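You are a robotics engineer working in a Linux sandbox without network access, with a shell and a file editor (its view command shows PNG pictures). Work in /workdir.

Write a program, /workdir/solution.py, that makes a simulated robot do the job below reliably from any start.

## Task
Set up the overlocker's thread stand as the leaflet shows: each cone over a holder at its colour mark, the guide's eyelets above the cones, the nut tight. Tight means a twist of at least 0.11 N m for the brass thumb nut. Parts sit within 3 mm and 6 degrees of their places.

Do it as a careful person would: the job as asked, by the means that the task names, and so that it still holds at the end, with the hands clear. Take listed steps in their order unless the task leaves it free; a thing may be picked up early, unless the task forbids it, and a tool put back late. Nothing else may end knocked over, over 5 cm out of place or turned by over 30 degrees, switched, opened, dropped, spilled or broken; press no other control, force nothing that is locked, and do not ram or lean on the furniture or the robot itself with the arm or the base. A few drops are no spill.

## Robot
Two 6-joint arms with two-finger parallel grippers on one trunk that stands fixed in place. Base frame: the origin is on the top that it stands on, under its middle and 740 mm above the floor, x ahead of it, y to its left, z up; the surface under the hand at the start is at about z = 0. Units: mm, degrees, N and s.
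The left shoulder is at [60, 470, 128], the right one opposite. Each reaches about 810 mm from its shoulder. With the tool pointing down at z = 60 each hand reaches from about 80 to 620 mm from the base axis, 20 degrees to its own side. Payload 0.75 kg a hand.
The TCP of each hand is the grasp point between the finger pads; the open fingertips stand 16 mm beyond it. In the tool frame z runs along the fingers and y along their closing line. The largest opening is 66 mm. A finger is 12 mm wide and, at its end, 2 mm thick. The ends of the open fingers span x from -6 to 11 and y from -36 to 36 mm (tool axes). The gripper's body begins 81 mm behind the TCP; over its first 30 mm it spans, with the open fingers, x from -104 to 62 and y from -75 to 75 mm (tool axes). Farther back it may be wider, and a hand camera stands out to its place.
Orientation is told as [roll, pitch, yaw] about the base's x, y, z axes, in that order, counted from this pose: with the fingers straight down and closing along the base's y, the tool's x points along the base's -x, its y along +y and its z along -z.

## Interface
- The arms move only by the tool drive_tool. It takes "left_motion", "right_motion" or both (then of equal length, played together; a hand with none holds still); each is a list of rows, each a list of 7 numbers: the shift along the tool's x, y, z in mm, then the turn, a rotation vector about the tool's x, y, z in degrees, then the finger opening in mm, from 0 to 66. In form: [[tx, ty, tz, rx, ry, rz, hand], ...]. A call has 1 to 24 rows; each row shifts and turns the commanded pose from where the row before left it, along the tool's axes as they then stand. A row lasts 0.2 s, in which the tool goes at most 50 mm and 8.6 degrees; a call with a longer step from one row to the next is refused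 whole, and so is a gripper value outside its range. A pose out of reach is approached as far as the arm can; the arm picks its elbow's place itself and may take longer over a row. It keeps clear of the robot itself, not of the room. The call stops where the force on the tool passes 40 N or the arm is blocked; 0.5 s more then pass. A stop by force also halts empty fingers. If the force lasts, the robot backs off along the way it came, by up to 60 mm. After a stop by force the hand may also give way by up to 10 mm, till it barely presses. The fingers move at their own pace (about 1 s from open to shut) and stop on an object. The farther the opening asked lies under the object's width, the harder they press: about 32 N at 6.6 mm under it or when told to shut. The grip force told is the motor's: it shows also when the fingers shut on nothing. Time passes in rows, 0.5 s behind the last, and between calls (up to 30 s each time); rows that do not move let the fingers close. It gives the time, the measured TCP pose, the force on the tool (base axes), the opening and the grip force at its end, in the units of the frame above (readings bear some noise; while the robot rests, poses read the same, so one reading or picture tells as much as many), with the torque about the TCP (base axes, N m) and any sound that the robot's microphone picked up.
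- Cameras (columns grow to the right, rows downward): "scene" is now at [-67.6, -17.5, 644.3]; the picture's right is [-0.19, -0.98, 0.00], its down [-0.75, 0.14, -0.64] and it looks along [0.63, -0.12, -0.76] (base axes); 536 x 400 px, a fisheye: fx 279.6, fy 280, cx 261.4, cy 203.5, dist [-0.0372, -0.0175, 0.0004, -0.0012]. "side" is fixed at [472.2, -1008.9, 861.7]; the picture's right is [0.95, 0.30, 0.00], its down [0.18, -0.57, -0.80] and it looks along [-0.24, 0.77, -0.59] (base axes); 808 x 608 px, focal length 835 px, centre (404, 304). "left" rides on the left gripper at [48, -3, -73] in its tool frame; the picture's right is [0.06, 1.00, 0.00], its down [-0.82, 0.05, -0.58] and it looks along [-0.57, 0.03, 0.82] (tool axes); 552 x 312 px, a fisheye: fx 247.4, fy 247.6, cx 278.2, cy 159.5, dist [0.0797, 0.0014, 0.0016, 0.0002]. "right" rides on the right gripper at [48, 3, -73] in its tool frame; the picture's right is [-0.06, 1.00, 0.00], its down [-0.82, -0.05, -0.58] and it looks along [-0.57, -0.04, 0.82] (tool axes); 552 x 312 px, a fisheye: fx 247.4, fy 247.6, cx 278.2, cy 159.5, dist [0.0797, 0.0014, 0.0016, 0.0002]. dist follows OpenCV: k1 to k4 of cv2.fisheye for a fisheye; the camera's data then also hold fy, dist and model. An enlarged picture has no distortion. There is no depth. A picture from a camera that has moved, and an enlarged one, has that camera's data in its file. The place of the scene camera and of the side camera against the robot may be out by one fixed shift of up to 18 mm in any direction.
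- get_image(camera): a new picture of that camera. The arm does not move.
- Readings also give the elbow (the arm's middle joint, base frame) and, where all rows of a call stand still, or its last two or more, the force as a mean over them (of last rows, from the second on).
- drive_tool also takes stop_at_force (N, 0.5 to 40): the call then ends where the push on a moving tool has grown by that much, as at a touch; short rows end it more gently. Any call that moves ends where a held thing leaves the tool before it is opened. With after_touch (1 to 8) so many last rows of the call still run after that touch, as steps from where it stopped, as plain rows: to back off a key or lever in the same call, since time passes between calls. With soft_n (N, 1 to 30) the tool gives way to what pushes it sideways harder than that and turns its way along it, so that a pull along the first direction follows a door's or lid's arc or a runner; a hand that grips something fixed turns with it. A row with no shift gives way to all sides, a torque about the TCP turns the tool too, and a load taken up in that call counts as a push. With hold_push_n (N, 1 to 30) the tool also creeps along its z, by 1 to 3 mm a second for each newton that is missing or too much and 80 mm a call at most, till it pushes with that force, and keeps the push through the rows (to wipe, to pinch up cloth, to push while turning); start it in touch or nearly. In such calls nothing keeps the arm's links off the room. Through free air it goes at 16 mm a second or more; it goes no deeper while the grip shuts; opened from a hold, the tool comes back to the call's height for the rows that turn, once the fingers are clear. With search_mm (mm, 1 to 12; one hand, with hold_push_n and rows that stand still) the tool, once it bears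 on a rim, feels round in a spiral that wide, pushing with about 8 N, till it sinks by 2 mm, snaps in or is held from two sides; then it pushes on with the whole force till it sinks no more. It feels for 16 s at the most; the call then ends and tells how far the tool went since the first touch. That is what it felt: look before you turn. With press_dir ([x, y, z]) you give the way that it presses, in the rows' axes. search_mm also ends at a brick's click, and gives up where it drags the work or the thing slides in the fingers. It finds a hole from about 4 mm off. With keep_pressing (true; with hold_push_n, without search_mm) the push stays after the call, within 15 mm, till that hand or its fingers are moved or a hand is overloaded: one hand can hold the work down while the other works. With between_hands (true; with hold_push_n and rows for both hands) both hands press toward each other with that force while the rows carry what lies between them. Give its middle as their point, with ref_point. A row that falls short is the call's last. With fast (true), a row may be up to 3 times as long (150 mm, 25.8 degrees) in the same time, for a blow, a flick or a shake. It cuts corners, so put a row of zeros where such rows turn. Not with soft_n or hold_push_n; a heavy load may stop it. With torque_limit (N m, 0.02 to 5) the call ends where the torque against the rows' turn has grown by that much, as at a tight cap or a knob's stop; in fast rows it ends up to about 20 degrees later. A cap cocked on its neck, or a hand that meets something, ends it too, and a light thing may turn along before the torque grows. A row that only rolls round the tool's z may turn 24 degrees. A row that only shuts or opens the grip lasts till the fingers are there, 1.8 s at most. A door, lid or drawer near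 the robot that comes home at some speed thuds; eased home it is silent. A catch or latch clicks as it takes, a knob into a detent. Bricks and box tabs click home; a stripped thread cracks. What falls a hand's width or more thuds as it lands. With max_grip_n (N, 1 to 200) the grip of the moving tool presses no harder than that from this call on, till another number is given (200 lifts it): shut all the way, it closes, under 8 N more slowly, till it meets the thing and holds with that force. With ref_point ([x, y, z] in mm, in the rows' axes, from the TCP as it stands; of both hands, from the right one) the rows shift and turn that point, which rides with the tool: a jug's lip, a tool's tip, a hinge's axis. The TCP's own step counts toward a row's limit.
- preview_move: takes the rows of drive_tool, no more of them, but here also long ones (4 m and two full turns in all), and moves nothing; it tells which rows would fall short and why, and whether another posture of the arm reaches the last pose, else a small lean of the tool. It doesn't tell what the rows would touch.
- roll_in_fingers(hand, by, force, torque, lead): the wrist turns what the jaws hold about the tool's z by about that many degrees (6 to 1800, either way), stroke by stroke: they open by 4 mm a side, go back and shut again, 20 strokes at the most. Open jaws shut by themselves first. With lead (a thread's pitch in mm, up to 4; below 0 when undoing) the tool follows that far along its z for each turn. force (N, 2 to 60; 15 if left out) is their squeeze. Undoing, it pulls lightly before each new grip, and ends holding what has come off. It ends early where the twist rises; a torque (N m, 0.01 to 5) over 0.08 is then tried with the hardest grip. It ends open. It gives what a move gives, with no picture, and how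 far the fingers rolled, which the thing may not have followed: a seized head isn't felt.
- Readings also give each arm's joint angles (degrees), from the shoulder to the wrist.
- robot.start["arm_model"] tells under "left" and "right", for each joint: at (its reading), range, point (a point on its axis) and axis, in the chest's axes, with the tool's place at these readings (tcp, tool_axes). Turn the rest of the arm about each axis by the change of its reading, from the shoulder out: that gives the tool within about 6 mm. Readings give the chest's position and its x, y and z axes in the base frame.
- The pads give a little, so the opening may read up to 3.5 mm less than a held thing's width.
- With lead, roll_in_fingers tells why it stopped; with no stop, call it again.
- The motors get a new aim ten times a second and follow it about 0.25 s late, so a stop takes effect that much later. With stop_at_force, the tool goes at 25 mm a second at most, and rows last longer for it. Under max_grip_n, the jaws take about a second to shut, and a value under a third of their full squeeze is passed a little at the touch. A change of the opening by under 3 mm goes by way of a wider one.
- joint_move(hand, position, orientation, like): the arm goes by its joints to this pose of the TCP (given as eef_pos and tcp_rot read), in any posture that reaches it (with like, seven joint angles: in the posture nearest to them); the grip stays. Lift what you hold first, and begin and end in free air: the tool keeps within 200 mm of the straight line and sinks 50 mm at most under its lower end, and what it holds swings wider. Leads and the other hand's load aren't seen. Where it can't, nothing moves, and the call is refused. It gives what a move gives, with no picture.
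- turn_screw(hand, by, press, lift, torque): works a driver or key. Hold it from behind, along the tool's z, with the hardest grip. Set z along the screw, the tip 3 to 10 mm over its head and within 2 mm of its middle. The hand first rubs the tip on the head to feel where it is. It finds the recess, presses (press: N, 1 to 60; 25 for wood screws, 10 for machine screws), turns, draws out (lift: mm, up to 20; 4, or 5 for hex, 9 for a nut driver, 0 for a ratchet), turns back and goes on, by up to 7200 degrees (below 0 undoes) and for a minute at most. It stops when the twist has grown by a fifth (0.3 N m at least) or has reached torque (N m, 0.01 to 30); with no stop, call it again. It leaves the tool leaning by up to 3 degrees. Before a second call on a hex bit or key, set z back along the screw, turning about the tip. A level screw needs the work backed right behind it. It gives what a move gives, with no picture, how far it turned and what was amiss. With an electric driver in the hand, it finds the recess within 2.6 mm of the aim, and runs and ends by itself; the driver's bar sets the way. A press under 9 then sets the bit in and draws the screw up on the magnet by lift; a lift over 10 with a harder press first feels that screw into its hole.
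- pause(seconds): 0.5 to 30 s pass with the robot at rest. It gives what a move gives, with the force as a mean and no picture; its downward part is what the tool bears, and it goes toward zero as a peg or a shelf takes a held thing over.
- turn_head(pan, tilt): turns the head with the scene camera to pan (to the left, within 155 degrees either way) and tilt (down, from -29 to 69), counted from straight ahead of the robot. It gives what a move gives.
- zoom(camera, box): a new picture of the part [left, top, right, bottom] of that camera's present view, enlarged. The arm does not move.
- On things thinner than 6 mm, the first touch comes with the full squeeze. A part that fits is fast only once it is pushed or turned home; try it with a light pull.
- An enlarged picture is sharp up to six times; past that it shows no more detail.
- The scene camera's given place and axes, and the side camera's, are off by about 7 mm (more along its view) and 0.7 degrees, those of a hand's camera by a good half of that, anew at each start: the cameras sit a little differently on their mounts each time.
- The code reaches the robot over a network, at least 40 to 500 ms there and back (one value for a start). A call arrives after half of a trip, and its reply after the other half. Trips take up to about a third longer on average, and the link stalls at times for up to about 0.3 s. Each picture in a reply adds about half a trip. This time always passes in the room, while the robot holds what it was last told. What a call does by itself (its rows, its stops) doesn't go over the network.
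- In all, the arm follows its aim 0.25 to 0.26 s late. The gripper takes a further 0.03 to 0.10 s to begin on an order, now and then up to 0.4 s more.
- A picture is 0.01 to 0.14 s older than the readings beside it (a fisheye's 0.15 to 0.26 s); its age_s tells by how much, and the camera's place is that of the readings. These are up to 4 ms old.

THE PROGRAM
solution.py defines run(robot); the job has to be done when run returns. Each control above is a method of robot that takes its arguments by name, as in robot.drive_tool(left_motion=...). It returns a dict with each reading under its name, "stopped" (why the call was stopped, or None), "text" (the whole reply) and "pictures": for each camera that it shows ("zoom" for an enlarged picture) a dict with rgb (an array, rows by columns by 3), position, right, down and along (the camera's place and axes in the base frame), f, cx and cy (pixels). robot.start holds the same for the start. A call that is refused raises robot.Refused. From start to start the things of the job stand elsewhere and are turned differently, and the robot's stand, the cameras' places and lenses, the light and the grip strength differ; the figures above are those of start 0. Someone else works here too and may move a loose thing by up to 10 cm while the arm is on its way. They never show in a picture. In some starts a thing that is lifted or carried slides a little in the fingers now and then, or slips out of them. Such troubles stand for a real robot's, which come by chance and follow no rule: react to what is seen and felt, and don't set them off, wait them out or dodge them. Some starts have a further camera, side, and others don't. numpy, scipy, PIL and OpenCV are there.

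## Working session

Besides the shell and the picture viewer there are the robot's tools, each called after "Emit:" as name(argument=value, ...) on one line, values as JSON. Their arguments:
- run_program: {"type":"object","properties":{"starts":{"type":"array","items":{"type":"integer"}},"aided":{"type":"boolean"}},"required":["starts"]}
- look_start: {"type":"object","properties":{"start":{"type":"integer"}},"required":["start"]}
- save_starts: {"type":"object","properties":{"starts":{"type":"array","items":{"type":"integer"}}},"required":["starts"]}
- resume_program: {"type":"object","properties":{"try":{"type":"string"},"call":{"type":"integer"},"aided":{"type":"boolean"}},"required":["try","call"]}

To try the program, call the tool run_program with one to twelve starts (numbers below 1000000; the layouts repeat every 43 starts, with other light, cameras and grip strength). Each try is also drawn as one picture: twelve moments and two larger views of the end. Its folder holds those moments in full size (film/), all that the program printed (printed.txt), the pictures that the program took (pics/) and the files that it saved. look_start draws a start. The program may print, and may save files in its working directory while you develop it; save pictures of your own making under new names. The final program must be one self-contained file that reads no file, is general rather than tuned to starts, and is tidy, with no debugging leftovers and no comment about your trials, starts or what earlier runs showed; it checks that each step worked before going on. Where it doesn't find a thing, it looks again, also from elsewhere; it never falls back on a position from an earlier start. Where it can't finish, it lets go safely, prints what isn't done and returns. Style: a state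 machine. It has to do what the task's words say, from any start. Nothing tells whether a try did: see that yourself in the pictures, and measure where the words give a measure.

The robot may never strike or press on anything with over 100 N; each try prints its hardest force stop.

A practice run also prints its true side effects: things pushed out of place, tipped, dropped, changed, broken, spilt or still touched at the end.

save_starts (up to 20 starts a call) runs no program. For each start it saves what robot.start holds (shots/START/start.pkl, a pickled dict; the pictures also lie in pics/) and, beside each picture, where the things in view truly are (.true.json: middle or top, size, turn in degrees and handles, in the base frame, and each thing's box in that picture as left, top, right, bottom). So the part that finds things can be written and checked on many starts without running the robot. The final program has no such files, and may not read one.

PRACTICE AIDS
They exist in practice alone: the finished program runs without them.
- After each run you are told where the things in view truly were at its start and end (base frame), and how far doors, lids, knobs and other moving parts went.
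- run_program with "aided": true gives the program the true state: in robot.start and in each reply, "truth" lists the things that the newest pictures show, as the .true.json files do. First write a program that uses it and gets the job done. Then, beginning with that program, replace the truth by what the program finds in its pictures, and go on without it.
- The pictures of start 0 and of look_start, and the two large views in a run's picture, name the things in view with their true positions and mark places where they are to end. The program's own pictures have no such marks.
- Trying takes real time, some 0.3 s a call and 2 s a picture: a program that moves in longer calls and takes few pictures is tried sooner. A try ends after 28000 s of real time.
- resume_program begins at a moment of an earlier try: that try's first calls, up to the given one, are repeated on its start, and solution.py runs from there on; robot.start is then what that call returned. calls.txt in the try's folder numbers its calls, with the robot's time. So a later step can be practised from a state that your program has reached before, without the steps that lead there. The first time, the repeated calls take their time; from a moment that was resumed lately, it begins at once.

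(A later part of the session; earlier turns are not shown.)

Emit:
run_program(starts=[30,31,32,33,34,35,36,37,38,39,40,41])

```text
start 30: the program ran to its end; ended at 1405 s after 887 calls; force stops 0; side effects: none; picture: runs/059_start30/film.png
truly, at the start (base frame, mm): white cone holder middle [160.0, 87.0, 20.0], turned -102.0 degrees; white cone holder middle [210.0, 189.0, 20.0], turned 79.0 degrees; white cone holder middle [388.0, 242.0, 20.0], turned 10.0 degrees; white cone holder middle [233.0, 306.0, 20.0], turned 152.0 degrees; yellow thread cone middle [475.0, -410.0, 55.0], turned -99.0 degrees; teal thread cone middle [153.0, -205.0, 55.0], turned -126.0 degrees; black thread cone middle [265.0, -343.0, 55.0], turned 170.0 degrees; red thread cone middle [447.0, -308.0, 55.0], turned 41.0 degrees; silver lower mast middle [440.0, 235.0, 59.0], turned -90.0 degrees; black upper mast middle [440.0, 165.0, 53.0], turned -90.0 degrees; grey thread guide middle [450.0, -80.0, 7.0], turned -91.0 degrees; brass thumb nut middle [353.0, 140.0, 6.0], turned -52.0 degrees; leaflet middle [634.0, -16.0, 133.0], turned -83.0 degrees
truly, at the end (base frame, mm): white cone holder middle [294.0, -217.0, 36.0], turned -135.0 degrees; white cone holder middle [294.0, -139.0, 36.0], turned 72.0 degrees; white cone holder middle [295.0, 17.0, 36.0], turned -45.0 degrees; white cone holder middle [295.0, -61.0, 36.0], turned 134.0 degrees; yellow thread cone middle [295.0, 17.0, 71.0], turned -43.0 degrees; teal thread cone middle [294.0, -62.0, 71.0], turned -138.0 degrees; black thread cone middle [294.0, -138.0, 71.0], turned -165.0 degrees; red thread cone middle [295.0, -217.0, 71.0], turned 63.0 degrees; silver lower mast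 middle [355.0, -100.0, 71.0], turned -90.0 degrees; black upper mast middle [355.0, -100.0, 155.0], turned -90.0 degrees; grey thread guide middle [326.0, -100.0, 183.0], turned -90.0 degrees; brass thumb nut middle [355.0, -100.0, 196.0], turned -155.0 degrees
fetch: the guide is not in the fingers
The thread stand is set up.

start 31: the program ran to its end; ended at 1218 s after 721 calls; force stops 0; side effects: none; picture: runs/059_start31/film.png
truly, at the start (base frame, mm): white cone holder middle [64.0, 75.0, 20.0], turned -94.0 degrees; white cone holder middle [180.0, 138.0, 20.0], turned -139.0 degrees; white cone holder middle [259.0, 191.0, 20.0], turned -92.0 degrees; white cone holder middle [293.0, 321.0, 20.0], turned 3.0 degrees; yellow thread cone middle [301.0, -487.0, 55.0], turned -33.0 degrees; teal thread cone middle [108.0, -303.0, 55.0], turned -16.0 degrees; black thread cone middle [205.0, -488.0, 55.0], turned 96.0 degrees; red thread cone middle [269.0, -401.0, 55.0], turned 89.0 degrees; silver lower mast middle [390.0, 235.0, 59.0], turned -90.0 degrees; black upper mast middle [390.0, 165.0, 53.0], turned -90.0 degrees; grey thread guide middle [386.0, -130.0, 7.0], turned -89.0 degrees; brass thumb nut middle [346.0, 73.0, 6.0], turned -159.0 degrees; leaflet middle [586.0, -154.0, 133.0], turned -84.0 degrees
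truly, at the end (base frame, mm): white cone holder middle [245.0, -139.0, 36.0], turned -48.0 degrees; white cone holder middle [245.0, -216.0, 36.0], turned -163.0 degrees; white cone holder middle [245.0, -61.0, 36.0], turned -108.0 degrees; white cone holder middle [244.0, 17.0, 36.0], turned -47.0 degrees; yellow thread cone middle [245.0, 18.0, 71.0], turned 38.0 degrees; teal thread cone middle [244.0, -62.0, 71.0], turned -24.0 degrees; black thread cone middle [244.0, -140.0, 71.0], turned 133.0 degrees; red thread cone middle [245.0, -217.0, 71.0], turned 127.0 degrees; silver lower mast middle [305.0, -100.0, 71.0], turned -88.0 degrees; black upper mast middle [305.0, -100.0, 155.0], turned -88.0 degrees; grey thread guide middle [275.0, -100.0, 183.0], turned -89.0 degrees; brass thumb nut middle [305.0, -100.0, 196.0], turned 35.0 degrees
The thread stand is set up.

start 32: the program ran to its end; ended at 1301 s after 746 calls; force stops 0; side effects: none; picture: runs/059_start32/film.png
truly, at the start (base frame, mm): white cone holder middle [104.0, 188.0, 20.0], turned 154.0 degrees; white cone holder middle [171.0, 326.0, 20.0], turned 150.0 degrees; white cone holder middle [342.0, 224.0, 20.0], turned -161.0 degrees; white cone holder middle [410.0, 447.0, 20.0], turned 98.0 degrees; yellow thread cone middle [385.0, -352.0, 55.0], turned -21.0 degrees; teal thread cone middle [248.0, -242.0, 55.0], turned 154.0 degrees; black thread cone middle [208.0, -359.0, 55.0], turned -153.0 degrees; red thread cone middle [354.0, -247.0, 55.0], turned -26.0 degrees; silver lower mast middle [440.0, 335.0, 59.0], turned -90.0 degrees; black upper mast middle [440.0, 265.0, 53.0], turned -90.0 degrees; grey thread guide middle [480.0, -50.0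, 7.0], turned 98.0 degrees; brass thumb nut middle [417.0, 163.0, 6.0], turned -117.0 degrees; leaflet middle [660.0, -16.0, 133.0], turned -88.0 degrees
truly, at the end (base frame, mm): white cone holder middle [294.0, -39.0, 36.0], turned -175.0 degrees; white cone holder middle [295.0, 39.0, 36.0], turned 142.0 degrees; white cone holder middle [294.0, -117.0, 36.0], turned 157.0 degrees; white cone holder middle [295.0, 117.0, 36.0], turned 48.0 degrees; yellow thread cone middle [294.0, 118.0, 71.0], turned 29.0 degrees; teal thread cone middle [294.0, 40.0, 71.0], turned 167.0 degrees; black thread cone middle [294.0, -40.0, 71.0], turned -128.0 degrees; red thread cone middle [293.0, -118.0, 71.0], turned -7.0 degrees; silver lower mast middle [355.0, 0.0, 71.0], turned -88.0 degrees; black upper mast middle [355.0, 0.0, 155.0], turned -89.0 degrees; grey thread guide middle [325.0, 0.0, 183.0], turned -89.0 degrees; brass thumb nut middle [355.0, 0.0, 196.0], turned -170.0 degrees
fetch: stopped in row 6 (right hand): the held thing left the tool; the commanded pose is now the measured one
The thread stand is set up.

start 33: the program ran to its end; ended at 1334 s after 770 calls; force stops 0; side effects: none; picture: runs/059_start33/film.png
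truly, at the start (base frame, mm): white cone holder middle [201.0, 155.0, 20.0], turned -9.0 degrees; white cone holder middle [130.0, 292.0, 20.0], turned 111.0 degrees; white cone holder middle [296.0, 197.0, 20.0], turned 62.0 degrees; white cone holder middle [316.0, 328.0, 20.0], turned -76.0 degrees; yellow thread cone middle [513.0, -348.0, 55.0], turned -34.0 degrees; teal thread cone middle [114.0, -343.0, 55.0], turned -124.0 degrees; black thread cone middle [302.0, -468.0, 55.0], turned -96.0 degrees; red thread cone middle [341.0, -338.0, 55.0], turned 19.0 degrees; silver lower mast middle [440.0, 235.0, 59.0], turned -90.0 degrees; black upper mast middle [440.0, 165.0, 53.0], turned -90.0 degrees; grey thread guide middle [448.0, -155.0, 7.0], turned -93.0 degrees; brass thumb nut middle [460.0, 22.0, 6.0], turned -147.0 degrees; leaflet middle [643.0, 1.0, 133.0], turned -95.0 degrees
truly, at the end (base frame, mm): white cone holder middle [296.0, -217.0, 36.0], turned -39.0 degrees; white cone holder middle [295.0, 17.0, 36.0], turned 120.0 degrees; white cone holder middle [295.0, -139.0, 36.0], turned 72.0 degrees; white cone holder middle [295.0, -61.0, 36.0], turned -111.0 degrees; yellow thread cone middle [295.0, 17.0, 71.0], turned 16.0 degrees; teal thread cone middle [294.0, -60.0, 71.0], turned -83.0 degrees; black thread cone middle [295.0, -139.0, 71.0], turned -36.0 degrees; red thread cone middle [294.0, -218.0, 71.0], turned 46.0 degrees; silver lower mast middle [355.0, -100.0, 71.0], turned -91.0 degrees; black upper mast middle [355.0, -100.0, 155.0], turned -87.0 degrees; grey thread guide middle [325.0, -100.0, 183.0], turned -91.0 degrees; brass thumb nut middle [355.0, -100.0, 196.0], turned 162.0 degrees
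The thread stand is set up.

start 34: the program ran to its end; ended at 1227 s after 714 calls; force stops 0; side effects: none; picture: runs/059_start34/film.png
truly, at the start (base frame, mm): white cone holder middle [161.0, 154.0, 20.0], turned -100.0 degrees; white cone holder middle [234.0, 391.0, 20.0], turned -32.0 degrees; white cone holder middle [286.0, 222.0, 20.0], turned 107.0 degrees; white cone holder middle [338.0, 391.0, 20.0], turned 27.0 degrees; yellow thread cone middle [421.0, -382.0, 55.0], turned 13.0 degrees; teal thread cone middle [152.0, -246.0, 55.0], turned 25.0 degrees; black thread cone middle [244.0, -351.0, 55.0], turned -4.0 degrees; red thread cone middle [292.0, -237.0, 55.0], turned 160.0 degrees; silver lower mast middle [440.0, 335.0, 59.0], turned -90.0 degrees; black upper mast middle [440.0, 265.0, 53.0], turned -90.0 degrees; grey thread guide middle [470.0, -97.0, 7.0], turned -91.0 degrees; brass thumb nut middle [400.0, 46.0, 6.0], turned 84.0 degrees; leaflet middle [647.0, 43.0, 133.0], turned -93.0 degrees
truly, at the end (base frame, mm): white cone holder middle [295.0, -116.0, 36.0], turned -123.0 degrees; white cone holder middle [295.0, 39.0, 36.0], turned -70.0 degrees; white cone holder middle [295.0, -39.0, 36.0], turned 106.0 degrees; white cone holder middle [295.0, 117.0, 36.0], turned -29.0 degrees; yellow thread cone middle [294.0, 117.0, 71.0], turned 68.0 degrees; teal thread cone middle [293.0, 38.0, 71.0], turned 21.0 degrees; black thread cone middle [294.0, -39.0, 71.0], turned 24.0 degrees; red thread cone middle [294.0, -117.0, 71.0], turned 173.0 degrees; silver lower mast middle [355.0, 0.0, 71.0], turned -88.0 degrees; black upper mast middle [355.0, 0.0, 155.0], turned -90.0 degrees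; grey thread guide middle [326.0, 0.0, 183.0], turned -90.0 degrees; brass thumb nut middle [355.0, 0.0, 196.0], turned -12.0 degrees
The thread stand is set up.

start 35: the program ran to its end; ended at 1436 s after 838 calls; force stops 0; side effects: none; picture: runs/059_start35/film.png
truly, at the start (base frame, mm): white cone holder middle [185.0, 76.0, 20.0], turned 44.0 degrees; white cone holder middle [268.0, 137.0, 20.0], turned -18.0 degrees; white cone holder middle [358.0, 125.0, 20.0], turned -111.0 degrees; white cone holder middle [256.0, 236.0, 20.0], turned -168.0 degrees; yellow thread cone middle [343.0, -516.0, 55.0], turned -9.0 degrees; teal thread cone middle [142.0, -279.0, 55.0], turned 76.0 degrees; black thread cone middle [192.0, -408.0, 55.0], turned -140.0 degrees; red thread cone middle [373.0, -381.0, 55.0], turned 161.0 degrees; silver lower mast middle [440.0, 235.0, 59.0], turned -90.0 degrees; black upper mast middle [440.0, 165.0, 53.0], turned -90.0 degrees; grey thread guide middle [461.0, -125.0, 7.0], turned -102.0 degrees; brass thumb nut middle [451.0, 65.0, 6.0], turned 21.0 degrees; leaflet middle [655.0, -131.0, 133.0], turned -86.0 degrees
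truly, at the end (base frame, mm): white cone holder middle [295.0, -217.0, 36.0], turned 13.0 degrees; white cone holder middle [295.0, -61.0, 36.0], turned -26.0 degrees; white cone holder middle [295.0, -139.0, 36.0], turned -133.0 degrees; white cone holder middle [295.0, 17.0, 36.0], turned -180.0 degrees; yellow thread cone middle [296.0, 17.0, 71.0], turned 63.0 degrees; teal thread cone middle [295.0, -61.0, 71.0], turned 69.0 degrees; black thread cone middle [294.0, -139.0, 71.0], turned -110.0 degrees; red thread cone middle [295.0, -217.0, 71.0], turned -169.0 degrees; silver lower mast middle [355.0, -100.0, 71.0], turned -90.0 degrees; black upper mast middle [355.0, -100.0, 155.0], turned -89.0 degrees; grey thread guide middle [325.0, -100.0, 183.0], turned -90.0 degrees; brass thumb nut middle [355.0, -100.0, 196.0], turned -56.0 degrees
The thread stand is set up.

start 36: the program ran to its end; ended at 1364 s after 788 calls; force stops 0; side effects: none; picture: runs/059_start36/film.png
truly, at the start (base frame, mm): white cone holder middle [179.0, 22.0, 20.0], turned 135.0 degrees; white cone holder middle [179.0, 185.0, 20.0], turned -158.0 degrees; white cone holder middle [367.0, 77.0, 20.0], turned 176.0 degrees; white cone holder middle [260.0, 66.0, 20.0], turned 23.0 degrees; yellow thread cone middle [211.0, -437.0, 55.0], turned -77.0 degrees; teal thread cone middle [317.0, -374.0, 55.0], turned 7.0 degrees; black thread cone middle [364.0, -536.0, 55.0], turned 104.0 degrees; red thread cone middle [452.0, -418.0, 55.0], turned -175.0 degrees; silver lower mast middle [440.0, 185.0, 59.0], turned -90.0 degrees; black upper mast middle [440.0, 115.0, 53.0], turned -90.0 degrees; grey thread guide middle [441.0, -205.0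, 7.0], turned -88.0 degrees; brass thumb nut middle [447.0, 22.0, 6.0], turned -139.0 degrees; leaflet middle [637.0, -172.0, 133.0], turned -99.0 degrees
truly, at the end (base frame, mm): white cone holder middle [295.0, -268.0, 36.0], turned 102.0 degrees; white cone holder middle [295.0, -33.0, 36.0], turned -158.0 degrees; white cone holder middle [295.0, -111.0, 36.0], turned 173.0 degrees; white cone holder middle [295.0, -189.0, 36.0], turned 4.0 degrees; yellow thread cone middle [296.0, -32.0, 71.0], turned -55.0 degrees; teal thread cone middle [294.0, -111.0, 71.0], turned 42.0 degrees; black thread cone middle [295.0, -190.0, 71.0], turned 168.0 degrees; red thread cone middle [294.0, -267.0, 71.0], turned -142.0 degrees; silver lower mast middle [355.0, -150.0, 71.0], turned -89.0 degrees; black upper mast middle [355.0, -150.0, 155.0], turned -89.0 degrees; grey thread guide middle [326.0, -150.0, 183.0], turned -90.0 degrees; brass thumb nut middle [355.0, -150.0, 196.0], turned 135.0 degrees
The thread stand is set up.

start 37: the program ran to its end; ended at 1295 s after 751 calls; force stops 0; side effects: none; picture: runs/059_start37/film.png
truly, at the start (base frame, mm): white cone holder middle [59.0, 98.0, 20.0], turned -35.0 degrees; white cone holder middle [264.0, 207.0, 20.0], turned -140.0 degrees; white cone holder middle [364.0, 217.0, 20.0], turned -99.0 degrees; white cone holder middle [322.0, 292.0, 20.0], turned -57.0 degrees; yellow thread cone middle [338.0, -396.0, 55.0], turned -160.0 degrees; teal thread cone middle [147.0, -299.0, 55.0], turned 0.0 degrees; black thread cone middle [245.0, -453.0, 55.0], turned -49.0 degrees; red thread cone middle [230.0, -286.0, 55.0], turned 63.0 degrees; silver lower mast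 middle [440.0, 285.0, 59.0], turned -90.0 degrees; black upper mast middle [440.0, 215.0, 53.0], turned -90.0 degrees; grey thread guide middle [446.0, -90.0, 7.0], turned -75.0 degrees; brass thumb nut middle [476.0, 80.0, 6.0], turned 41.0 degrees; leaflet middle [645.0, -52.0, 133.0], turned -92.0 degrees
truly, at the end (base frame, mm): white cone holder middle [295.0, -166.0, 36.0], turned 165.0 degrees; white cone holder middle [295.0, -89.0, 36.0], turned -141.0 degrees; white cone holder middle [295.0, 67.0, 36.0], turned -121.0 degrees; white cone holder middle [295.0, -11.0, 36.0], turned -87.0 degrees; yellow thread cone middle [294.0, 66.0, 71.0], turned -109.0 degrees; teal thread cone middle [295.0, -11.0, 71.0], turned -2.0 degrees; black thread cone middle [293.0, -89.0, 71.0], turned 0.0 degrees; red thread cone middle [295.0, -167.0, 71.0], turned 68.0 degrees; silver lower mast middle [355.0, -50.0, 71.0], turned -91.0 degrees; black upper mast middle [355.0, -50.0, 155.0], turned -88.0 degrees; grey thread guide middle [326.0, -50.0, 183.0], turned -89.0 degrees; brass thumb nut middle [355.0, -50.0, 196.0], turned -51.0 degrees
The thread stand is set up.

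start 38: the program ran to its end; ended at 1180 s after 713 calls; force stops 0; side effects: none; picture: runs/059_start38/film.png
truly, at the start (base frame, mm): white cone holder middle [231.0, 334.0, 20.0], turned -87.0 degrees; white cone holder middle [226.0, 404.0, 20.0], turned -158.0 degrees; white cone holder middle [372.0, 319.0, 20.0], turned -85.0 degrees; white cone holder middle [344.0, 443.0, 20.0], turned -167.0 degrees; yellow thread cone middle [316.0, -382.0, 55.0], turned 58.0 degrees; teal thread cone middle [144.0, -98.0, 55.0], turned 42.0 degrees; black thread cone middle [95.0, -267.0, 55.0], turned -176.0 degrees; red thread cone middle [294.0, -155.0, 55.0], turned -105.0 degrees; silver lower mast middle [440.0, 435.0, 59.0], turned -90.0 degrees; black upper mast middle [440.0, 365.0, 53.0], turned -90.0 degrees; grey thread guide middle [455.0, 62.0, 7.0], turned -90.0 degrees; brass thumb nut middle [430.0, 263.0, 6.0], turned -176.0 degrees
truly, at the end (base frame, mm): white cone holder middle [294.0, 61.0, 36.0], turned -93.0 degrees; white cone holder middle [295.0, 216.0, 36.0], turned 177.0 degrees; white cone holder middle [294.0, -17.0, 36.0], turned -134.0 degrees; white cone holder middle [295.0, 138.0, 36.0], turned 97.0 degrees; yellow thread cone middle [294.0, 217.0, 71.0], turned 151.0 degrees; teal thread cone middle [296.0, 139.0, 71.0], turned 70.0 degrees; black thread cone middle [295.0, 63.0, 71.0], turned 171.0 degrees; red thread cone middle [294.0, -16.0, 71.0], turned -96.0 degrees; silver lower mast middle [355.0, 100.0, 71.0], turned -91.0 degrees; black upper mast middle [355.0, 100.0, 155.0], turned -88.0 degrees; grey thread guide middle [325.0, 101.0, 183.0], turned -90.0 degrees; brass thumb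 nut middle [355.0, 100.0, 196.0], turned 150.0 degrees
The thread stand is set up.

start 39: the program ran to its end; ended at 1315 s after 794 calls; force stops 0; side effects: none; picture: runs/059_start39/film.png
truly, at the start (base frame, mm): white cone holder middle [119.0, 168.0, 20.0], turned 169.0 degrees; white cone holder middle [149.0, 249.0, 20.0], turned -35.0 degrees; white cone holder middle [226.0, 212.0, 20.0], turned -178.0 degrees; white cone holder middle [217.0, 330.0, 20.0], turned -97.0 degrees; yellow thread cone middle [363.0, -404.0, 55.0], turned 36.0 degrees; teal thread cone middle [29.0, -221.0, 55.0], turned 74.0 degrees; black thread cone middle [185.0, -341.0, 55.0], turned -172.0 degrees; red thread cone middle [315.0, -249.0, 55.0], turned -70.0 degrees; silver lower mast middle [340.0, 285.0, 59.0], turned -90.0 degrees; black upper mast middle [340.0, 215.0, 53.0], turned -90.0 degrees; grey thread guide middle [339.0, -55.0, 7.0], turned -88.0 degrees; brass thumb nut middle [362.0, 168.0, 6.0], turned -74.0 degrees; leaflet middle [536.0, -59.0, 133.0], turned -91.0 degrees
truly, at the end (base frame, mm): white cone holder middle [195.0, -89.0, 36.0], turned 165.0 degrees; white cone holder middle [195.0, -11.0, 36.0], turned -45.0 degrees; white cone holder middle [195.0, -167.0, 36.0], turned 177.0 degrees; white cone holder middle [195.0, 68.0, 36.0], turned -129.0 degrees; yellow thread cone middle [195.0, 67.0, 71.0], turned 101.0 degrees; teal thread cone middle [194.0, -11.0, 71.0], turned 49.0 degrees; black thread cone middle [195.0, -90.0, 71.0], turned -144.0 degrees; red thread cone middle [194.0, -168.0, 71.0], turned -46.0 degrees; silver lower mast middle [255.0, -50.0, 71.0], turned -92.0 degrees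; black upper mast middle [255.0, -50.0, 155.0], turned -90.0 degrees; grey thread guide middle [225.0, -50.0, 183.0], turned -90.0 degrees; brass thumb nut middle [255.0, -50.0, 196.0], turned -103.0 degrees
fetch: the holder is not where it was
carry: stopped in row 1 (right hand): the held thing left the tool; the commanded pose is now the measured one
The thread stand is set up.

start 40: the program ran to its end; ended at 1200 s after 751 calls; force stops 0; side effects: none; picture: runs/059_start40/film.png
truly, at the start (base frame, mm): white cone holder middle [135.0, 146.0, 20.0], turned 56.0 degrees; white cone holder middle [227.0, 426.0, 20.0], turned -64.0 degrees; white cone holder middle [301.0, 232.0, 20.0], turned -100.0 degrees; white cone holder middle [353.0, 356.0, 20.0], turned 102.0 degrees; yellow thread cone middle [465.0, -360.0, 55.0], turned -90.0 degrees; teal thread cone middle [128.0, -150.0, 55.0], turned -143.0 degrees; black thread cone middle [155.0, -281.0, 55.0], turned 127.0 degrees; red thread cone middle [295.0, -268.0, 55.0], turned -68.0 degrees; silver lower mast middle [440.0, 335.0, 59.0], turned -90.0 degrees; black upper mast middle [440.0, 265.0, 53.0], turned -90.0 degrees; grey thread guide middle [460.0, 0.0, 7.0], turned -100.0 degrees; brass thumb nut middle [518.0, 277.0, 6.0], turned -112.0 degrees; leaflet middle [652.0, -124.0, 133.0], turned -95.0 degrees
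truly, at the end (base frame, mm): white cone holder middle [295.0, -117.0, 36.0], turned 30.0 degrees; white cone holder middle [295.0, 40.0, 36.0], turned -110.0 degrees; white cone holder middle [295.0, -39.0, 36.0], turned -105.0 degrees; white cone holder middle [295.0, 116.0, 36.0], turned 17.0 degrees; yellow thread cone middle [295.0, 116.0, 71.0], turned -35.0 degrees; teal thread cone middle [295.0, 40.0, 71.0], turned -155.0 degrees; black thread cone middle [295.0, -39.0, 71.0], turned 123.0 degrees; red thread cone middle [295.0, -117.0, 71.0], turned -51.0 degrees; silver lower mast middle [355.0, 0.0, 71.0], turned -88.0 degrees; black upper mast middle [355.0, 0.0, 155.0], turned -88.0 degrees; grey thread guide middle [325.0, 0.0, 183.0], turned -89.0 degrees; brass thumb nut middle [355.0, 0.0, 196.0], turned -173.0 degrees
straighten: the guide does not stand straight
The thread stand is set up.

start 41: the program ran to its end; ended at 1853 s after 1281 calls; force stops 0; side effects: none; picture: runs/059_start41/film.png
truly, at the start (base frame, mm): white cone holder middle [131.0, 78.0, 20.0], turned 120.0 degrees; white cone holder middle [276.0, 215.0, 20.0], turned -51.0 degrees; white cone holder middle [364.0, 160.0, 20.0], turned -24.0 degrees; white cone holder middle [349.0, 342.0, 20.0], turned 132.0 degrees; yellow thread cone middle [438.0, -424.0, 55.0], turned -161.0 degrees; teal thread cone middle [117.0, -273.0, 55.0], turned 141.0 degrees; black thread cone middle [220.0, -504.0, 55.0], turned 135.0 degrees; red thread cone middle [274.0, -303.0, 55.0], turned -83.0 degrees; silver lower mast middle [440.0, 285.0, 59.0], turned -90.0 degrees; black upper mast middle [440.0, 215.0, 53.0], turned -90.0 degrees;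 grey thread guide middle [474.0, -117.0, 7.0], turned 85.0 degrees; brass thumb nut middle [439.0, 127.0, 6.0], turned -169.0 degrees; leaflet middle [642.0, -99.0, 133.0], turned -91.0 degrees
truly, at the end (base frame, mm): white cone holder middle [295.0, -167.0, 36.0], turned 89.0 degrees; white cone holder middle [295.0, -12.0, 36.0], turned -66.0 degrees; white cone holder middle [295.0, -90.0, 36.0], turned -31.0 degrees; white cone holder middle [295.0, 67.0, 36.0], turned 63.0 degrees; yellow thread cone middle [293.0, 68.0, 71.0], turned -100.0 degrees; teal thread cone middle [294.0, -12.0, 71.0], turned 134.0 degrees; black thread cone middle [295.0, -90.0, 71.0], turned -156.0 degrees; red thread cone middle [295.0, -167.0, 71.0], turned -70.0 degrees; silver lower mast middle [351.0, 12.0, 25.0], turned 161.0 degrees; black upper mast middle [295.0, -51.0, 31.0], turned -94.0 degrees; grey thread guide middle [474.0, -117.0, 7.0], turned 85.0 degrees; brass thumb nut middle [167.0, -3.0, 6.0], turned 156.0 degrees
insert: the upper mast does not go into its seat
check: the upper mast is not where it was put
fetch: the upper mast is not where it was
fetch: the upper mast is not where it was
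fetch: the upper mast is not where it was
fetch: the upper mast is not where it was
Not done: no upper mast in its seat; no guide in its seat; no nut in its seat; the nut is not tight
```

View /workdir/runs/059_start41/film.png

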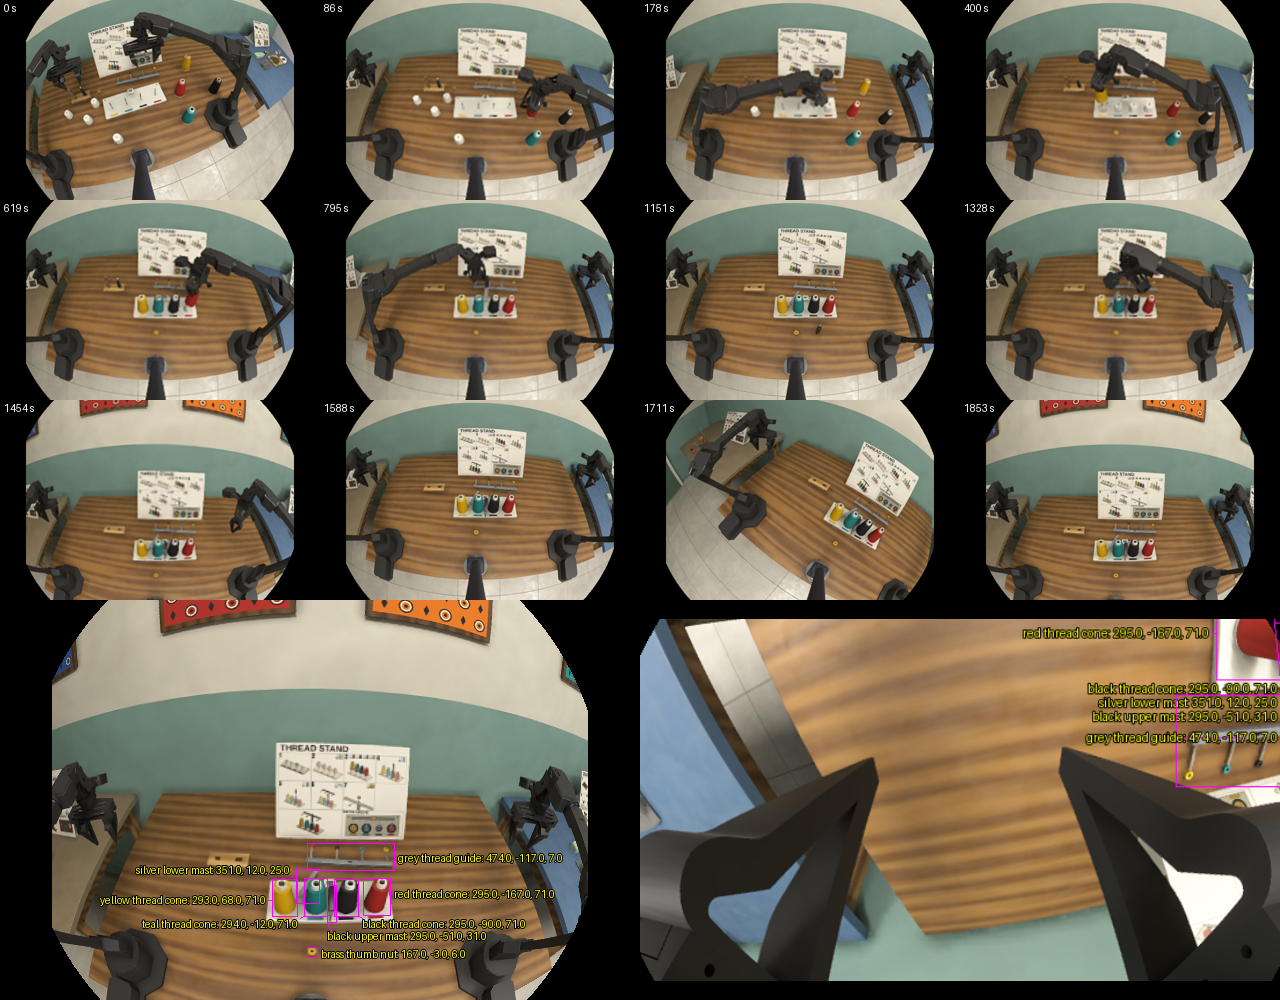

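```bash
cd /workdir && ls runs/059_start41/ && ls runs/059_start41/pics | grep png | sort -n | tr '\n' ' '; grep -n -E "zoom|get_image" runs/059_start41/calls.txt | awk '{printf "%s:%s:%s ", $1,$2,$4}' | cut -c1-6000
```

```text
calls.txt
film
film.png
pics
printed.txt
solution.py
000_left.png 000_right.png 000_scene.png 000_side.png 008_scene.png 009_zoom.png 011_scene.png 012_zoom.png 013_zoom.png 014_zoom.png 015_zoom.png 016_zoom.png 017_zoom.png 018_zoom.png 019_zoom.png 021_zoom.png 022_zoom.png 023_zoom.png 024_zoom.png 028_zoom.png 031_zoom.png 036_zoom.png 038_zoom.png 043_zoom.png 048_zoom.png 055_zoom.png 057_zoom.png 062_zoom.png 064_zoom.png 070_zoom.png 075_zoom.png 080_zoom.png 090_zoom.png 092_zoom.png 109_zoom.png 114_scene.png 115_zoom.png 116_zoom.png 119_zoom.png 130_zoom.png 133_zoom.png 153_zoom.png 159_scene.png 160_zoom.png 161_zoom.png 164_zoom.png 175_zoom.png 177_zoom.png 196_zoom.png 201_scene.png 202_zoom.png 203_zoom.png 206_zoom.png 216_zoom.png 218_zoom.png 232_zoom.png 237_scene.png 238_zoom.png 239_zoom.png 242_zoom.png 253_zoom.png 255_zoom.png 268_scene.png 269_zoom.png 272_zoom.png 283_zoom.png 285_zoom.png 311_zoom.png 316_scene.png 317_zoom.png 318_zoom.png 321_zoom.png 331_zoom.png 333_zoom.png 359_zoom.png 363_scene.png 364_zoom.png 365_zoom.png 368_zoom.png 378_zoom.png 381_zoom.png 409_zoom.png 413_scene.png 414_zoom.png 415_zoom.png 418_zoom.png 427_zoom.png 429_zoom.png 446_zoom.png 450_scene.png 451_zoom.png 452_zoom.png 455_zoom.png 466_zoom.png 468_zoom.png 481_scene.png 482_zoom.png 485_zoom.png 494_zoom.png 496_zoom.png 509_zoom.png 513_scene.png 514_zoom.png 517_zoom.png 526_zoom.png 528_zoom.png 543_zoom.png 545_zoom.png 556_zoom.png 558_zoom.png 647_zoom.png 649_zoom.png 749_zoom.png 751_zoom.png 768_scene.png 771_zoom.png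 780_zoom.png 782_zoom.png 794_zoom.png 798_scene.png 799_zoom.png 803_scene.png 804_zoom.png 805_zoom.png 806_zoom.png 807_zoom.png 808_zoom.png 809_zoom.png 810_zoom.png 811_zoom.png 812_zoom.png 813_zoom.png 816_zoom.png 818_zoom.png 826_scene.png 827_zoom.png 828_zoom.png 829_zoom.png 830_zoom.png 831_zoom.png 832_zoom.png 833_zoom.png 834_zoom.png 835_zoom.png 837_scene.png 838_zoom.png 839_zoom.png 840_zoom.png 841_zoom.png 842_zoom.png 843_zoom.png 844_zoom.png 845_zoom.png 846_zoom.png 850_right.png 851_zoom.png 852_zoom.png 853_zoom.png 854_zoom.png 855_zoom.png 856_zoom.png 857_zoom.png 858_zoom.png 859_zoom.png 860_zoom.png 861_zoom.png 862_zoom.png 863_zoom.png 864_zoom.png 865_zoom.png 866_zoom.png 867_zoom.png 868_zoom.png 869_zoom.png 870_zoom.png 871_zoom.png 872_zoom.png 873_zoom.png 874_zoom.png 875_zoom.png 876_zoom.png 877_zoom.png 878_zoom.png 879_zoom.png 880_zoom.png 881_zoom.png 882_zoom.png 883_zoom.png 884_zoom.png 885_zoom.png 886_zoom.png 888_zoom.png 889_zoom.png 890_zoom.png 891_zoom.png 892_zoom.png 893_zoom.png 894_zoom.png 895_zoom.png 896_zoom.png 897_zoom.png 898_zoom.png 899_zoom.png 902_scene.png 903_zoom.png 904_zoom.png 905_zoom.png 906_zoom.png 907_zoom.png 908_zoom.png 909_zoom.png 910_zoom.png 911_zoom.png 913_scene.png 914_zoom.png 915_zoom.png 916_zoom.png 917_zoom.png 918_zoom.png 919_zoom.png 920_zoom.png 921_zoom.png 922_zoom.png 924_scene.png 925_zoom.png 926_zoom.png 927_zoom.png 928_zoom.png 929_zoom.png 930_zoom.png 931_zoom.png 932_zoom.png 933_zoom.png 937_left.png 938_zoom.png 939_zoom.png 940_zoom.png 941_zoom.png 942_zoom.png 943_zoom.png 944_zoom.png 945_zoom.png 946_zoom.png 950_left.png 951_zoom.png 952_zoom.png 953_zoom.png 954_zoom.png 955_zoom.png 956_zoom.png 957_zoom.png 958_zoom.png 959_zoom.png 963_left.png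 964_zoom.png 965_zoom.png 966_zoom.png 967_zoom.png 968_zoom.png 969_zoom.png 970_zoom.png 971_zoom.png 972_zoom.png 976_left.png 977_zoom.png 978_zoom.png 979_zoom.png 980_zoom.png 981_zoom.png 982_zoom.png 983_zoom.png 984_zoom.png 985_zoom.png 990_right.png 991_zoom.png 992_zoom.png 993_zoom.png 994_zoom.png 995_zoom.png 996_zoom.png 997_zoom.png 998_zoom.png 1000_zoom.png 1004_right.png 1005_zoom.png 1006_zoom.png 1007_zoom.png 1008_zoom.png 1009_zoom.png 1010_zoom.png 1011_zoom.png 1012_zoom.png 1013_zoom.png 1017_right.png 1018_zoom.png 1019_zoom.png 1020_zoom.png 1021_zoom.png 1022_zoom.png 1023_zoom.png 1024_zoom.png 1025_zoom.png 1026_zoom.png 1030_right.png 1031_zoom.png 1032_zoom.png 1033_zoom.png 1034_zoom.png 1035_zoom.png 1036_zoom.png 1037_zoom.png 1038_zoom.png 1039_zoom.png 1042_scene.png 1043_zoom.png 1044_zoom.png 1045_zoom.png 1046_zoom.png 1047_zoom.png 1048_zoom.png 1049_zoom.png 1050_zoom.png 1051_zoom.png 1054_zoom.png 1056_zoom.png 1064_scene.png 1065_zoom.png 1066_zoom.png 1067_zoom.png 1068_zoom.png 1069_zoom.png 1070_zoom.png 1071_zoom.png 1072_zoom.png 1073_zoom.png 1076_zoom.png 1078_zoom.png 1082_zoom.png 1084_zoom.png 1092_scene.png 1093_zoom.png 1094_zoom.png 1095_zoom.png 1096_zoom.png 1097_zoom.png 1098_zoom.png 1099_zoom.png 1100_zoom.png 1101_zoom.png 1103_scene.png 1104_zoom.png 1105_zoom.png 1106_zoom.png 1107_zoom.png 1108_zoom.png 1109_zoom.png 1110_zoom.png 1111_zoom.png 1112_zoom.png 1115_zoom.png 1117_zoom.png 1125_scene.png 1126_zoom.png 1127_zoom.png 1128_zoom.png 1129_zoom.png 1130_zoom.png 1131_zoom.png 1132_zoom.png 1133_zoom.png 1134_zoom.png 1136_scene.png 1137_zoom.png 1138_zoom.png 1139_zoom.png 1140_zoom.png 1141_zoom.png 1142_zoom.png 1143_zoom.png 1144_zoom.png 1145_zoom.png 1149_left.png 1150_zoom.png 1151_zoom.png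 1152_zoom.png 1153_zoom.png 1154_zoom.png 1155_zoom.png 1156_zoom.png 1157_zoom.png 1158_zoom.png 1159_zoom.png 1160_zoom.png 1161_zoom.png 1162_zoom.png 1163_zoom.png 1164_zoom.png 1165_zoom.png 1166_zoom.png 1167_zoom.png 1168_zoom.png 1169_zoom.png 1170_zoom.png 1171_zoom.png 1172_zoom.png 1173_zoom.png 1174_zoom.png 1175_zoom.png 1176_zoom.png 1177_zoom.png 1178_zoom.png 1179_zoom.png 1180_zoom.png 1181_zoom.png 1182_zoom.png 1183_zoom.png 1184_zoom.png 1185_zoom.png 1186_zoom.png 1187_zoom.png 1188_zoom.png 1189_zoom.png 1190_zoom.png 1191_zoom.png 1192_zoom.png 1193_zoom.png 1194_zoom.png 1195_zoom.png 1196_zoom.png 1197_zoom.png 1200_scene.png 1201_zoom.png 1202_zoom.png 1203_zoom.png 1204_zoom.png 1205_zoom.png 1206_zoom.png 1207_zoom.png 1208_zoom.png 1209_zoom.png 1211_scene.png 1212_zoom.png 1213_zoom.png 1214_zoom.png 1215_zoom.png 1216_zoom.png 1217_zoom.png 1218_zoom.png 1219_zoom.png 1220_zoom.png 1222_scene.png 1223_zoom.png 1224_zoom.png 1225_zoom.png 1226_zoom.png 1227_zoom.png 1228_zoom.png 1229_zoom.png 1230_zoom.png 1231_zoom.png 1235_left.png 1236_zoom.png 1237_zoom.png 1238_zoom.png 1239_zoom.png 1240_zoom.png 1241_zoom.png 1242_zoom.png 1243_zoom.png 1244_zoom.png 1248_left.png 1249_zoom.png 1250_zoom.png 1251_zoom.png 1252_zoom.png 1253_zoom.png 1254_zoom.png 1255_zoom.png 1256_zoom.png 1257_zoom.png 1261_left.png 1262_zoom.png 1263_zoom.png 1264_zoom.png 1265_zoom.png 1266_zoom.png 1267_zoom.png 1268_zoom.png 1269_zoom.png 1270_zoom.png 1274_left.png 1275_zoom.png 1276_zoom.png 1277_zoom.png 1278_zoom.png 1279_zoom.png 1280_zoom.png 1281_zoom.png 1282_zoom.png 1283_zoom.png 1288_right.png 1289_zoom.png 1290_zoom.png 1291_zoom.png 1292_zoom.png 1293_zoom.png 1294_zoom.png 1295_zoom.png 1296_zoom.png 1297_zoom.png 1301_right.png 1302_zoom.png 1303_zoom.png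 1304_zoom.png 1305_zoom.png 1306_zoom.png 1307_zoom.png 1308_zoom.png 1309_zoom.png 1310_zoom.png 1315_right.png 1316_zoom.png 1317_zoom.png 1318_zoom.png 1319_zoom.png 1320_zoom.png 1321_zoom.png 1322_zoom.png 1323_zoom.png 1324_zoom.png 1328_right.png 1329_zoom.png 1330_zoom.png 1331_zoom.png 1332_zoom.png 1333_zoom.png 1334_zoom.png 1335_zoom.png 1336_zoom.png 1337_zoom.png 6:6:11.4:get_image 7:7:11.9:zoom 9:9:14.0:get_image 10:10:14.6:zoom 11:11:15.8:zoom 12:12:16.6:zoom 13:13:17.1:zoom 14:14:17.6:zoom 15:15:18.0:zoom 16:16:18.6:zoom 17:17:19.3:zoom 18:18:20.0:zoom 19:19:20.7:zoom 20:20:21.5:zoom 21:21:23.8:zoom 24:24:30.1:zoom 26:26:31.9:zoom 30:30:37.8:zoom 32:32:39.6:zoom 36:36:46.6:zoom 40:40:52.5:zoom 45:45:64.1:zoom 47:47:66.0:zoom 51:51:72.0:zoom 53:53:73.7:zoom 57:57:80.8:zoom 61:61:86.6:zoom 65:65:94.2:zoom 73:73:110.9:zoom 75:75:112.6:zoom 89:89:134.6:zoom 93:93:142.4:get_image 94:94:142.8:zoom 95:95:143.4:zoom 98:98:150.2:zoom 107:107:167.3:zoom 109:109:169.2:zoom 127:127:197.3:zoom 132:132:207.4:get_image 133:133:207.8:zoom 134:134:208.4:zoom 137:137:214.8:zoom 146:146:232.1:zoom 148:148:234.0:zoom 165:165:259.7:zoom 170:170:269.6:get_image 171:171:270.0:zoom 172:172:270.6:zoom 175:175:276.0:zoom 184:184:293.5:zoom 186:186:295.3:zoom 199:199:316.5:zoom 203:203:325.0:get_image 204:204:325.4:zoom 205:205:325.9:zoom 208:208:333.4:zoom 218:218:352.4:zoom 220:220:354.4:zoom 232:232:375.6:get_image 233:233:376.1:zoom 236:236:381.0:zoom 246:246:401.6:zoom 248:248:403.5:zoom 273:273:437.8:zoom 277:277:446.2:get_image 278:278:446.7:zoom 279:279:447.2:zoom 282:282:453.6:zoom 291:291:471.3:zoom 293:293:473.2:zoom 318:318:507.4:zoom 322:322:515.5:get_image 323:323:515.9:zoom 324:324:516.4:zoom 327:327:520.1:zoom 337:337:541.4:zoom 339:339:543.2:zoom 366:366:579.9:zoom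 370:370:587.5:get_image 371:371:587.8:zoom 372:372:588.4:zoom 375:375:593.7:zoom 384:384:610.9:zoom 386:386:612.8:zoom 402:402:637.1:zoom 406:406:644.2:get_image 407:407:644.6:zoom 408:408:645.2:zoom 411:411:653.0:zoom 422:422:675.0:zoom 424:424:676.9:zoom 436:436:699.6:get_image 437:437:700.0:zoom 440:440:707.0:zoom 449:449:725.5:zoom 451:451:727.3:zoom 463:463:746.4:zoom 467:467:754.4:get_image 468:468:754.8:zoom 471:471:761.7:zoom 480:480:780.2:zoom 482:482:782.1:zoom 496:496:806.1:zoom 498:498:808.1:zoom 509:509:827.0:zoom 511:511:828.9:zoom 597:597:963.7:zoom 599:599:965.6:zoom 696:696:1120.0:zoom 698:698:1122.0:zoom 714:714:1151.3:get_image 717:717:1158.1:zoom 726:726:1176.1:zoom 728:728:1177.9:zoom 740:740:1197.8:zoom 744:744:1205.7:get_image 745:745:1206.0:zoom 749:749:1209.9:get_image 750:750:1210.9:zoom 751:751:1211.5:zoom 752:752:1212.3:zoom 753:753:1212.9:zoom 754:754:1213.6:zoom 755:755:1214.2:zoom 756:756:1215.3:zoom 757:757:1217.4:zoom 758:758:1219.7:zoom 759:759:1221.7:zoom 762:762:1229.7:zoom 764:764:1231.6:zoom 772:772:1245.5:get_image 773:773:1246.2:zoom 774:774:1246.9:zoom 775:775:1247.5:zoom 776:776:1248.2:zoom 777:777:1248.9:zoom 778:778:1249.9:zoom 779:779:1252.1:zoom 780:780:1254.6:zoom 781:781:1257.0:zoom 783:783:1260.5:get_image 784:784:1261.2:zoom 785:785:1261.9:zoom 786:786:1262.5:zoom 787:787:1263.1:zoom 788:788:1263.8:zoom 789:789:1264.9:zoom 790:790:1266.4:zoom 791:791:1268.5:zoom 792:792:1270.2:zoom 796:796:1279.9:get_image 797:797:1280.5:zoom 798:798:1281.2:zoom 799:799:1283.0:zoom 800:800:1283.6:zoom 801:801:1285.7:zoom 802:802:1287.0:zoom 803:803:1287.7:zoom 804:804:1289.1:zoom 805:805:1289.5:zoom 806:806:1290.3:zoom 807:807:1292.1:zoom 808:808:1293.3:zoom 809:809:1295.7:zoom 810:810:1296.5:zoom 811:811:1297.9:zoom 812:812:1298.6:zoom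 813:813:1300.0:zoom 814:814:1301.2:zoom 815:815:1301.9:zoom 816:816:1303.5:zoom 817:817:1304.6:zoom 818:818:1305.4:zoom 819:819:1307.5:zoom 820:820:1308.4:zoom 821:821:1310.5:zoom 822:822:1311.2:zoom 823:823:1313.0:zoom 824:824:1313.6:zoom 825:825:1315.9:zoom 826:826:1317.5:zoom 827:827:1318.7:zoom 828:828:1320.1:zoom 829:829:1321.8:zoom 830:830:1323.3:zoom 831:831:1325.4:zoom 832:832:1328.1:zoom 833:833:1330.0:zoom 834:834:1331.8:zoom 835:835:1333.6:zoom 836:836:1334.9:zoom 837:837:1336.2:zoom 838:838:1337.4:zoom 839:839:1339.0:zoom 840:840:1340.4:zoom 841:841:1341.5:zoom 842:842:1342.1:zoom 843:843:1343.6:zoom 844:844:1344.3:zoom 847:847:1352.8:get_image 848:848:1353.3:zoom 849:849:1353.9:zoom 850:850:1354.5:zoom 851:851:1355.2:zoom 852:852:1355.8:zoom 853:853:1356.9:zoom 854:854:1358.5:zoom 855:855:1360.4:zoom 856:856:1361.9:zoom 858:858:1365.6:get_image 859:859:1366.1:zoom 860:860:1366.9:zoom 861:861:1367.5:zoom 862:862:1368.2:zoom 863:863:1368.8:zoom 864:864:1370.0:zoom 865:865:1371.9:zoom 866:866:1374.2:zoom 867:867:1376.0:zoom 869:869:1379.8:get_image 870:870:1380.4:zoom 871:871:1381.0:zoom 872:872:1381.7:zoom 873:873:1382.5:zoom 874:874:1383.2:zoom 875:875:1384.3:zoom 876:876:1386.5:zoom 877:877:1389.2:zoom 878:878:1390.8:zoom 882:882:1398.2:get_image 883:883:1398.8:zoom 884:884:1399.2:zoom 885:885:1399.5:zoom 886:886:1399.9:zoom 887:887:1400.3:zoom 888:888:1401.7:zoom 889:889:1402.1:zoom 890:890:1403.8:zoom 891:891:1404.2:zoom 895:895:1410.0:get_image 896:896:1410.6:zoom 897:897:1411.0:zoom 898:898:1411.3:zoom 899:899:1411.7:zoom 900:900:1412.1:zoom 901:901:1413.3:zoom 902:902:1413.8:zoom 903:903:1415.0:zoom 904:904:1415.3:zoom 908:908:1422.0:get_image 909:909:1422.7:zoom 910:910:1423.0:zoom 911:911:1423.4:zoom 912:912:1423.8:zoom 913:913:1424.2:zoom 914:914:1425.7:zoom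 915:915:1426.2:zoom 916:916:1427.8:zoom 917:917:1428.3:zoom 921:921:1434.5:get_image 922:922:1435.3:zoom 923:923:1435.8:zoom 924:924:1436.2:zoom 925:925:1436.6:zoom 926:926:1436.9:zoom 927:927:1437.8:zoom 928:928:1438.2:zoom 929:929:1439.0:zoom 930:930:1439.5:zoom 935:935:1447.4:get_image 936:936:1448.3:zoom 937:937:1448.7:zoom 938:938:1449.1:zoom 939:939:1449.5:zoom 940:940:1449.9:zoom 941:941:1451.5:zoom 942:942:1452.1:zoom 943:943:1453.7:zoom 944:944:1454.2:zoom 948:948:1459.8:get_image 949:949:1460.5:zoom 950:950:1460.9:zoom 951:951:1461.3:zoom 952:952:1461.7:zoom 953:953:1462.1:zoom 954:954:1463.4:zoom 955:955:1463.9:zoom 956:956:1465.1:zoom 957:957:1465.6:zoom 961:961:1472.2:get_image 962:962:1472.9:zoom 963:963:1473.3:zoom 964:964:1473.7:zoom 965:965:1474.0:zoom 966:966:1474.4:zoom 967:967:1475.9:zoom 968:968:1476.5:zoom 969:969:1477.9:zoom 970:970:1478.5:zoom 974:974:1484.7:get_image 975:975:1485.3:zoom 976:976:1485.7:zoom 977:977:1486.0:zoom 97
```

```bash
cd /workdir && cat > t100.py <<'EOF'
import cv2,numpy as np
ns=[485,494,496,509,514,517,526,528,543,545,556,558,647,649,749,751,771,780,782,794]
ims=[]
for n in ns:
    im=cv2.imread(f'runs/059_start41/pics/{n:03d}_zoom.png'); im=cv2.resize(im,(330,330),interpolation=cv2.INTER_AREA)
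    im=np.clip(255*(im/255.)**.75,0,255).astype(np.uint8)
    cv2.putText(im,str(n),(5,18),0,.6,(0,0,255),2); ims.append(im)
cv2.imwrite('v/m41.png',np.vstack([np.hstack(ims[i:i+5]) for i in range(0,20,5)]))
EOF
python3 t100.py
```

```text
(no output)
```

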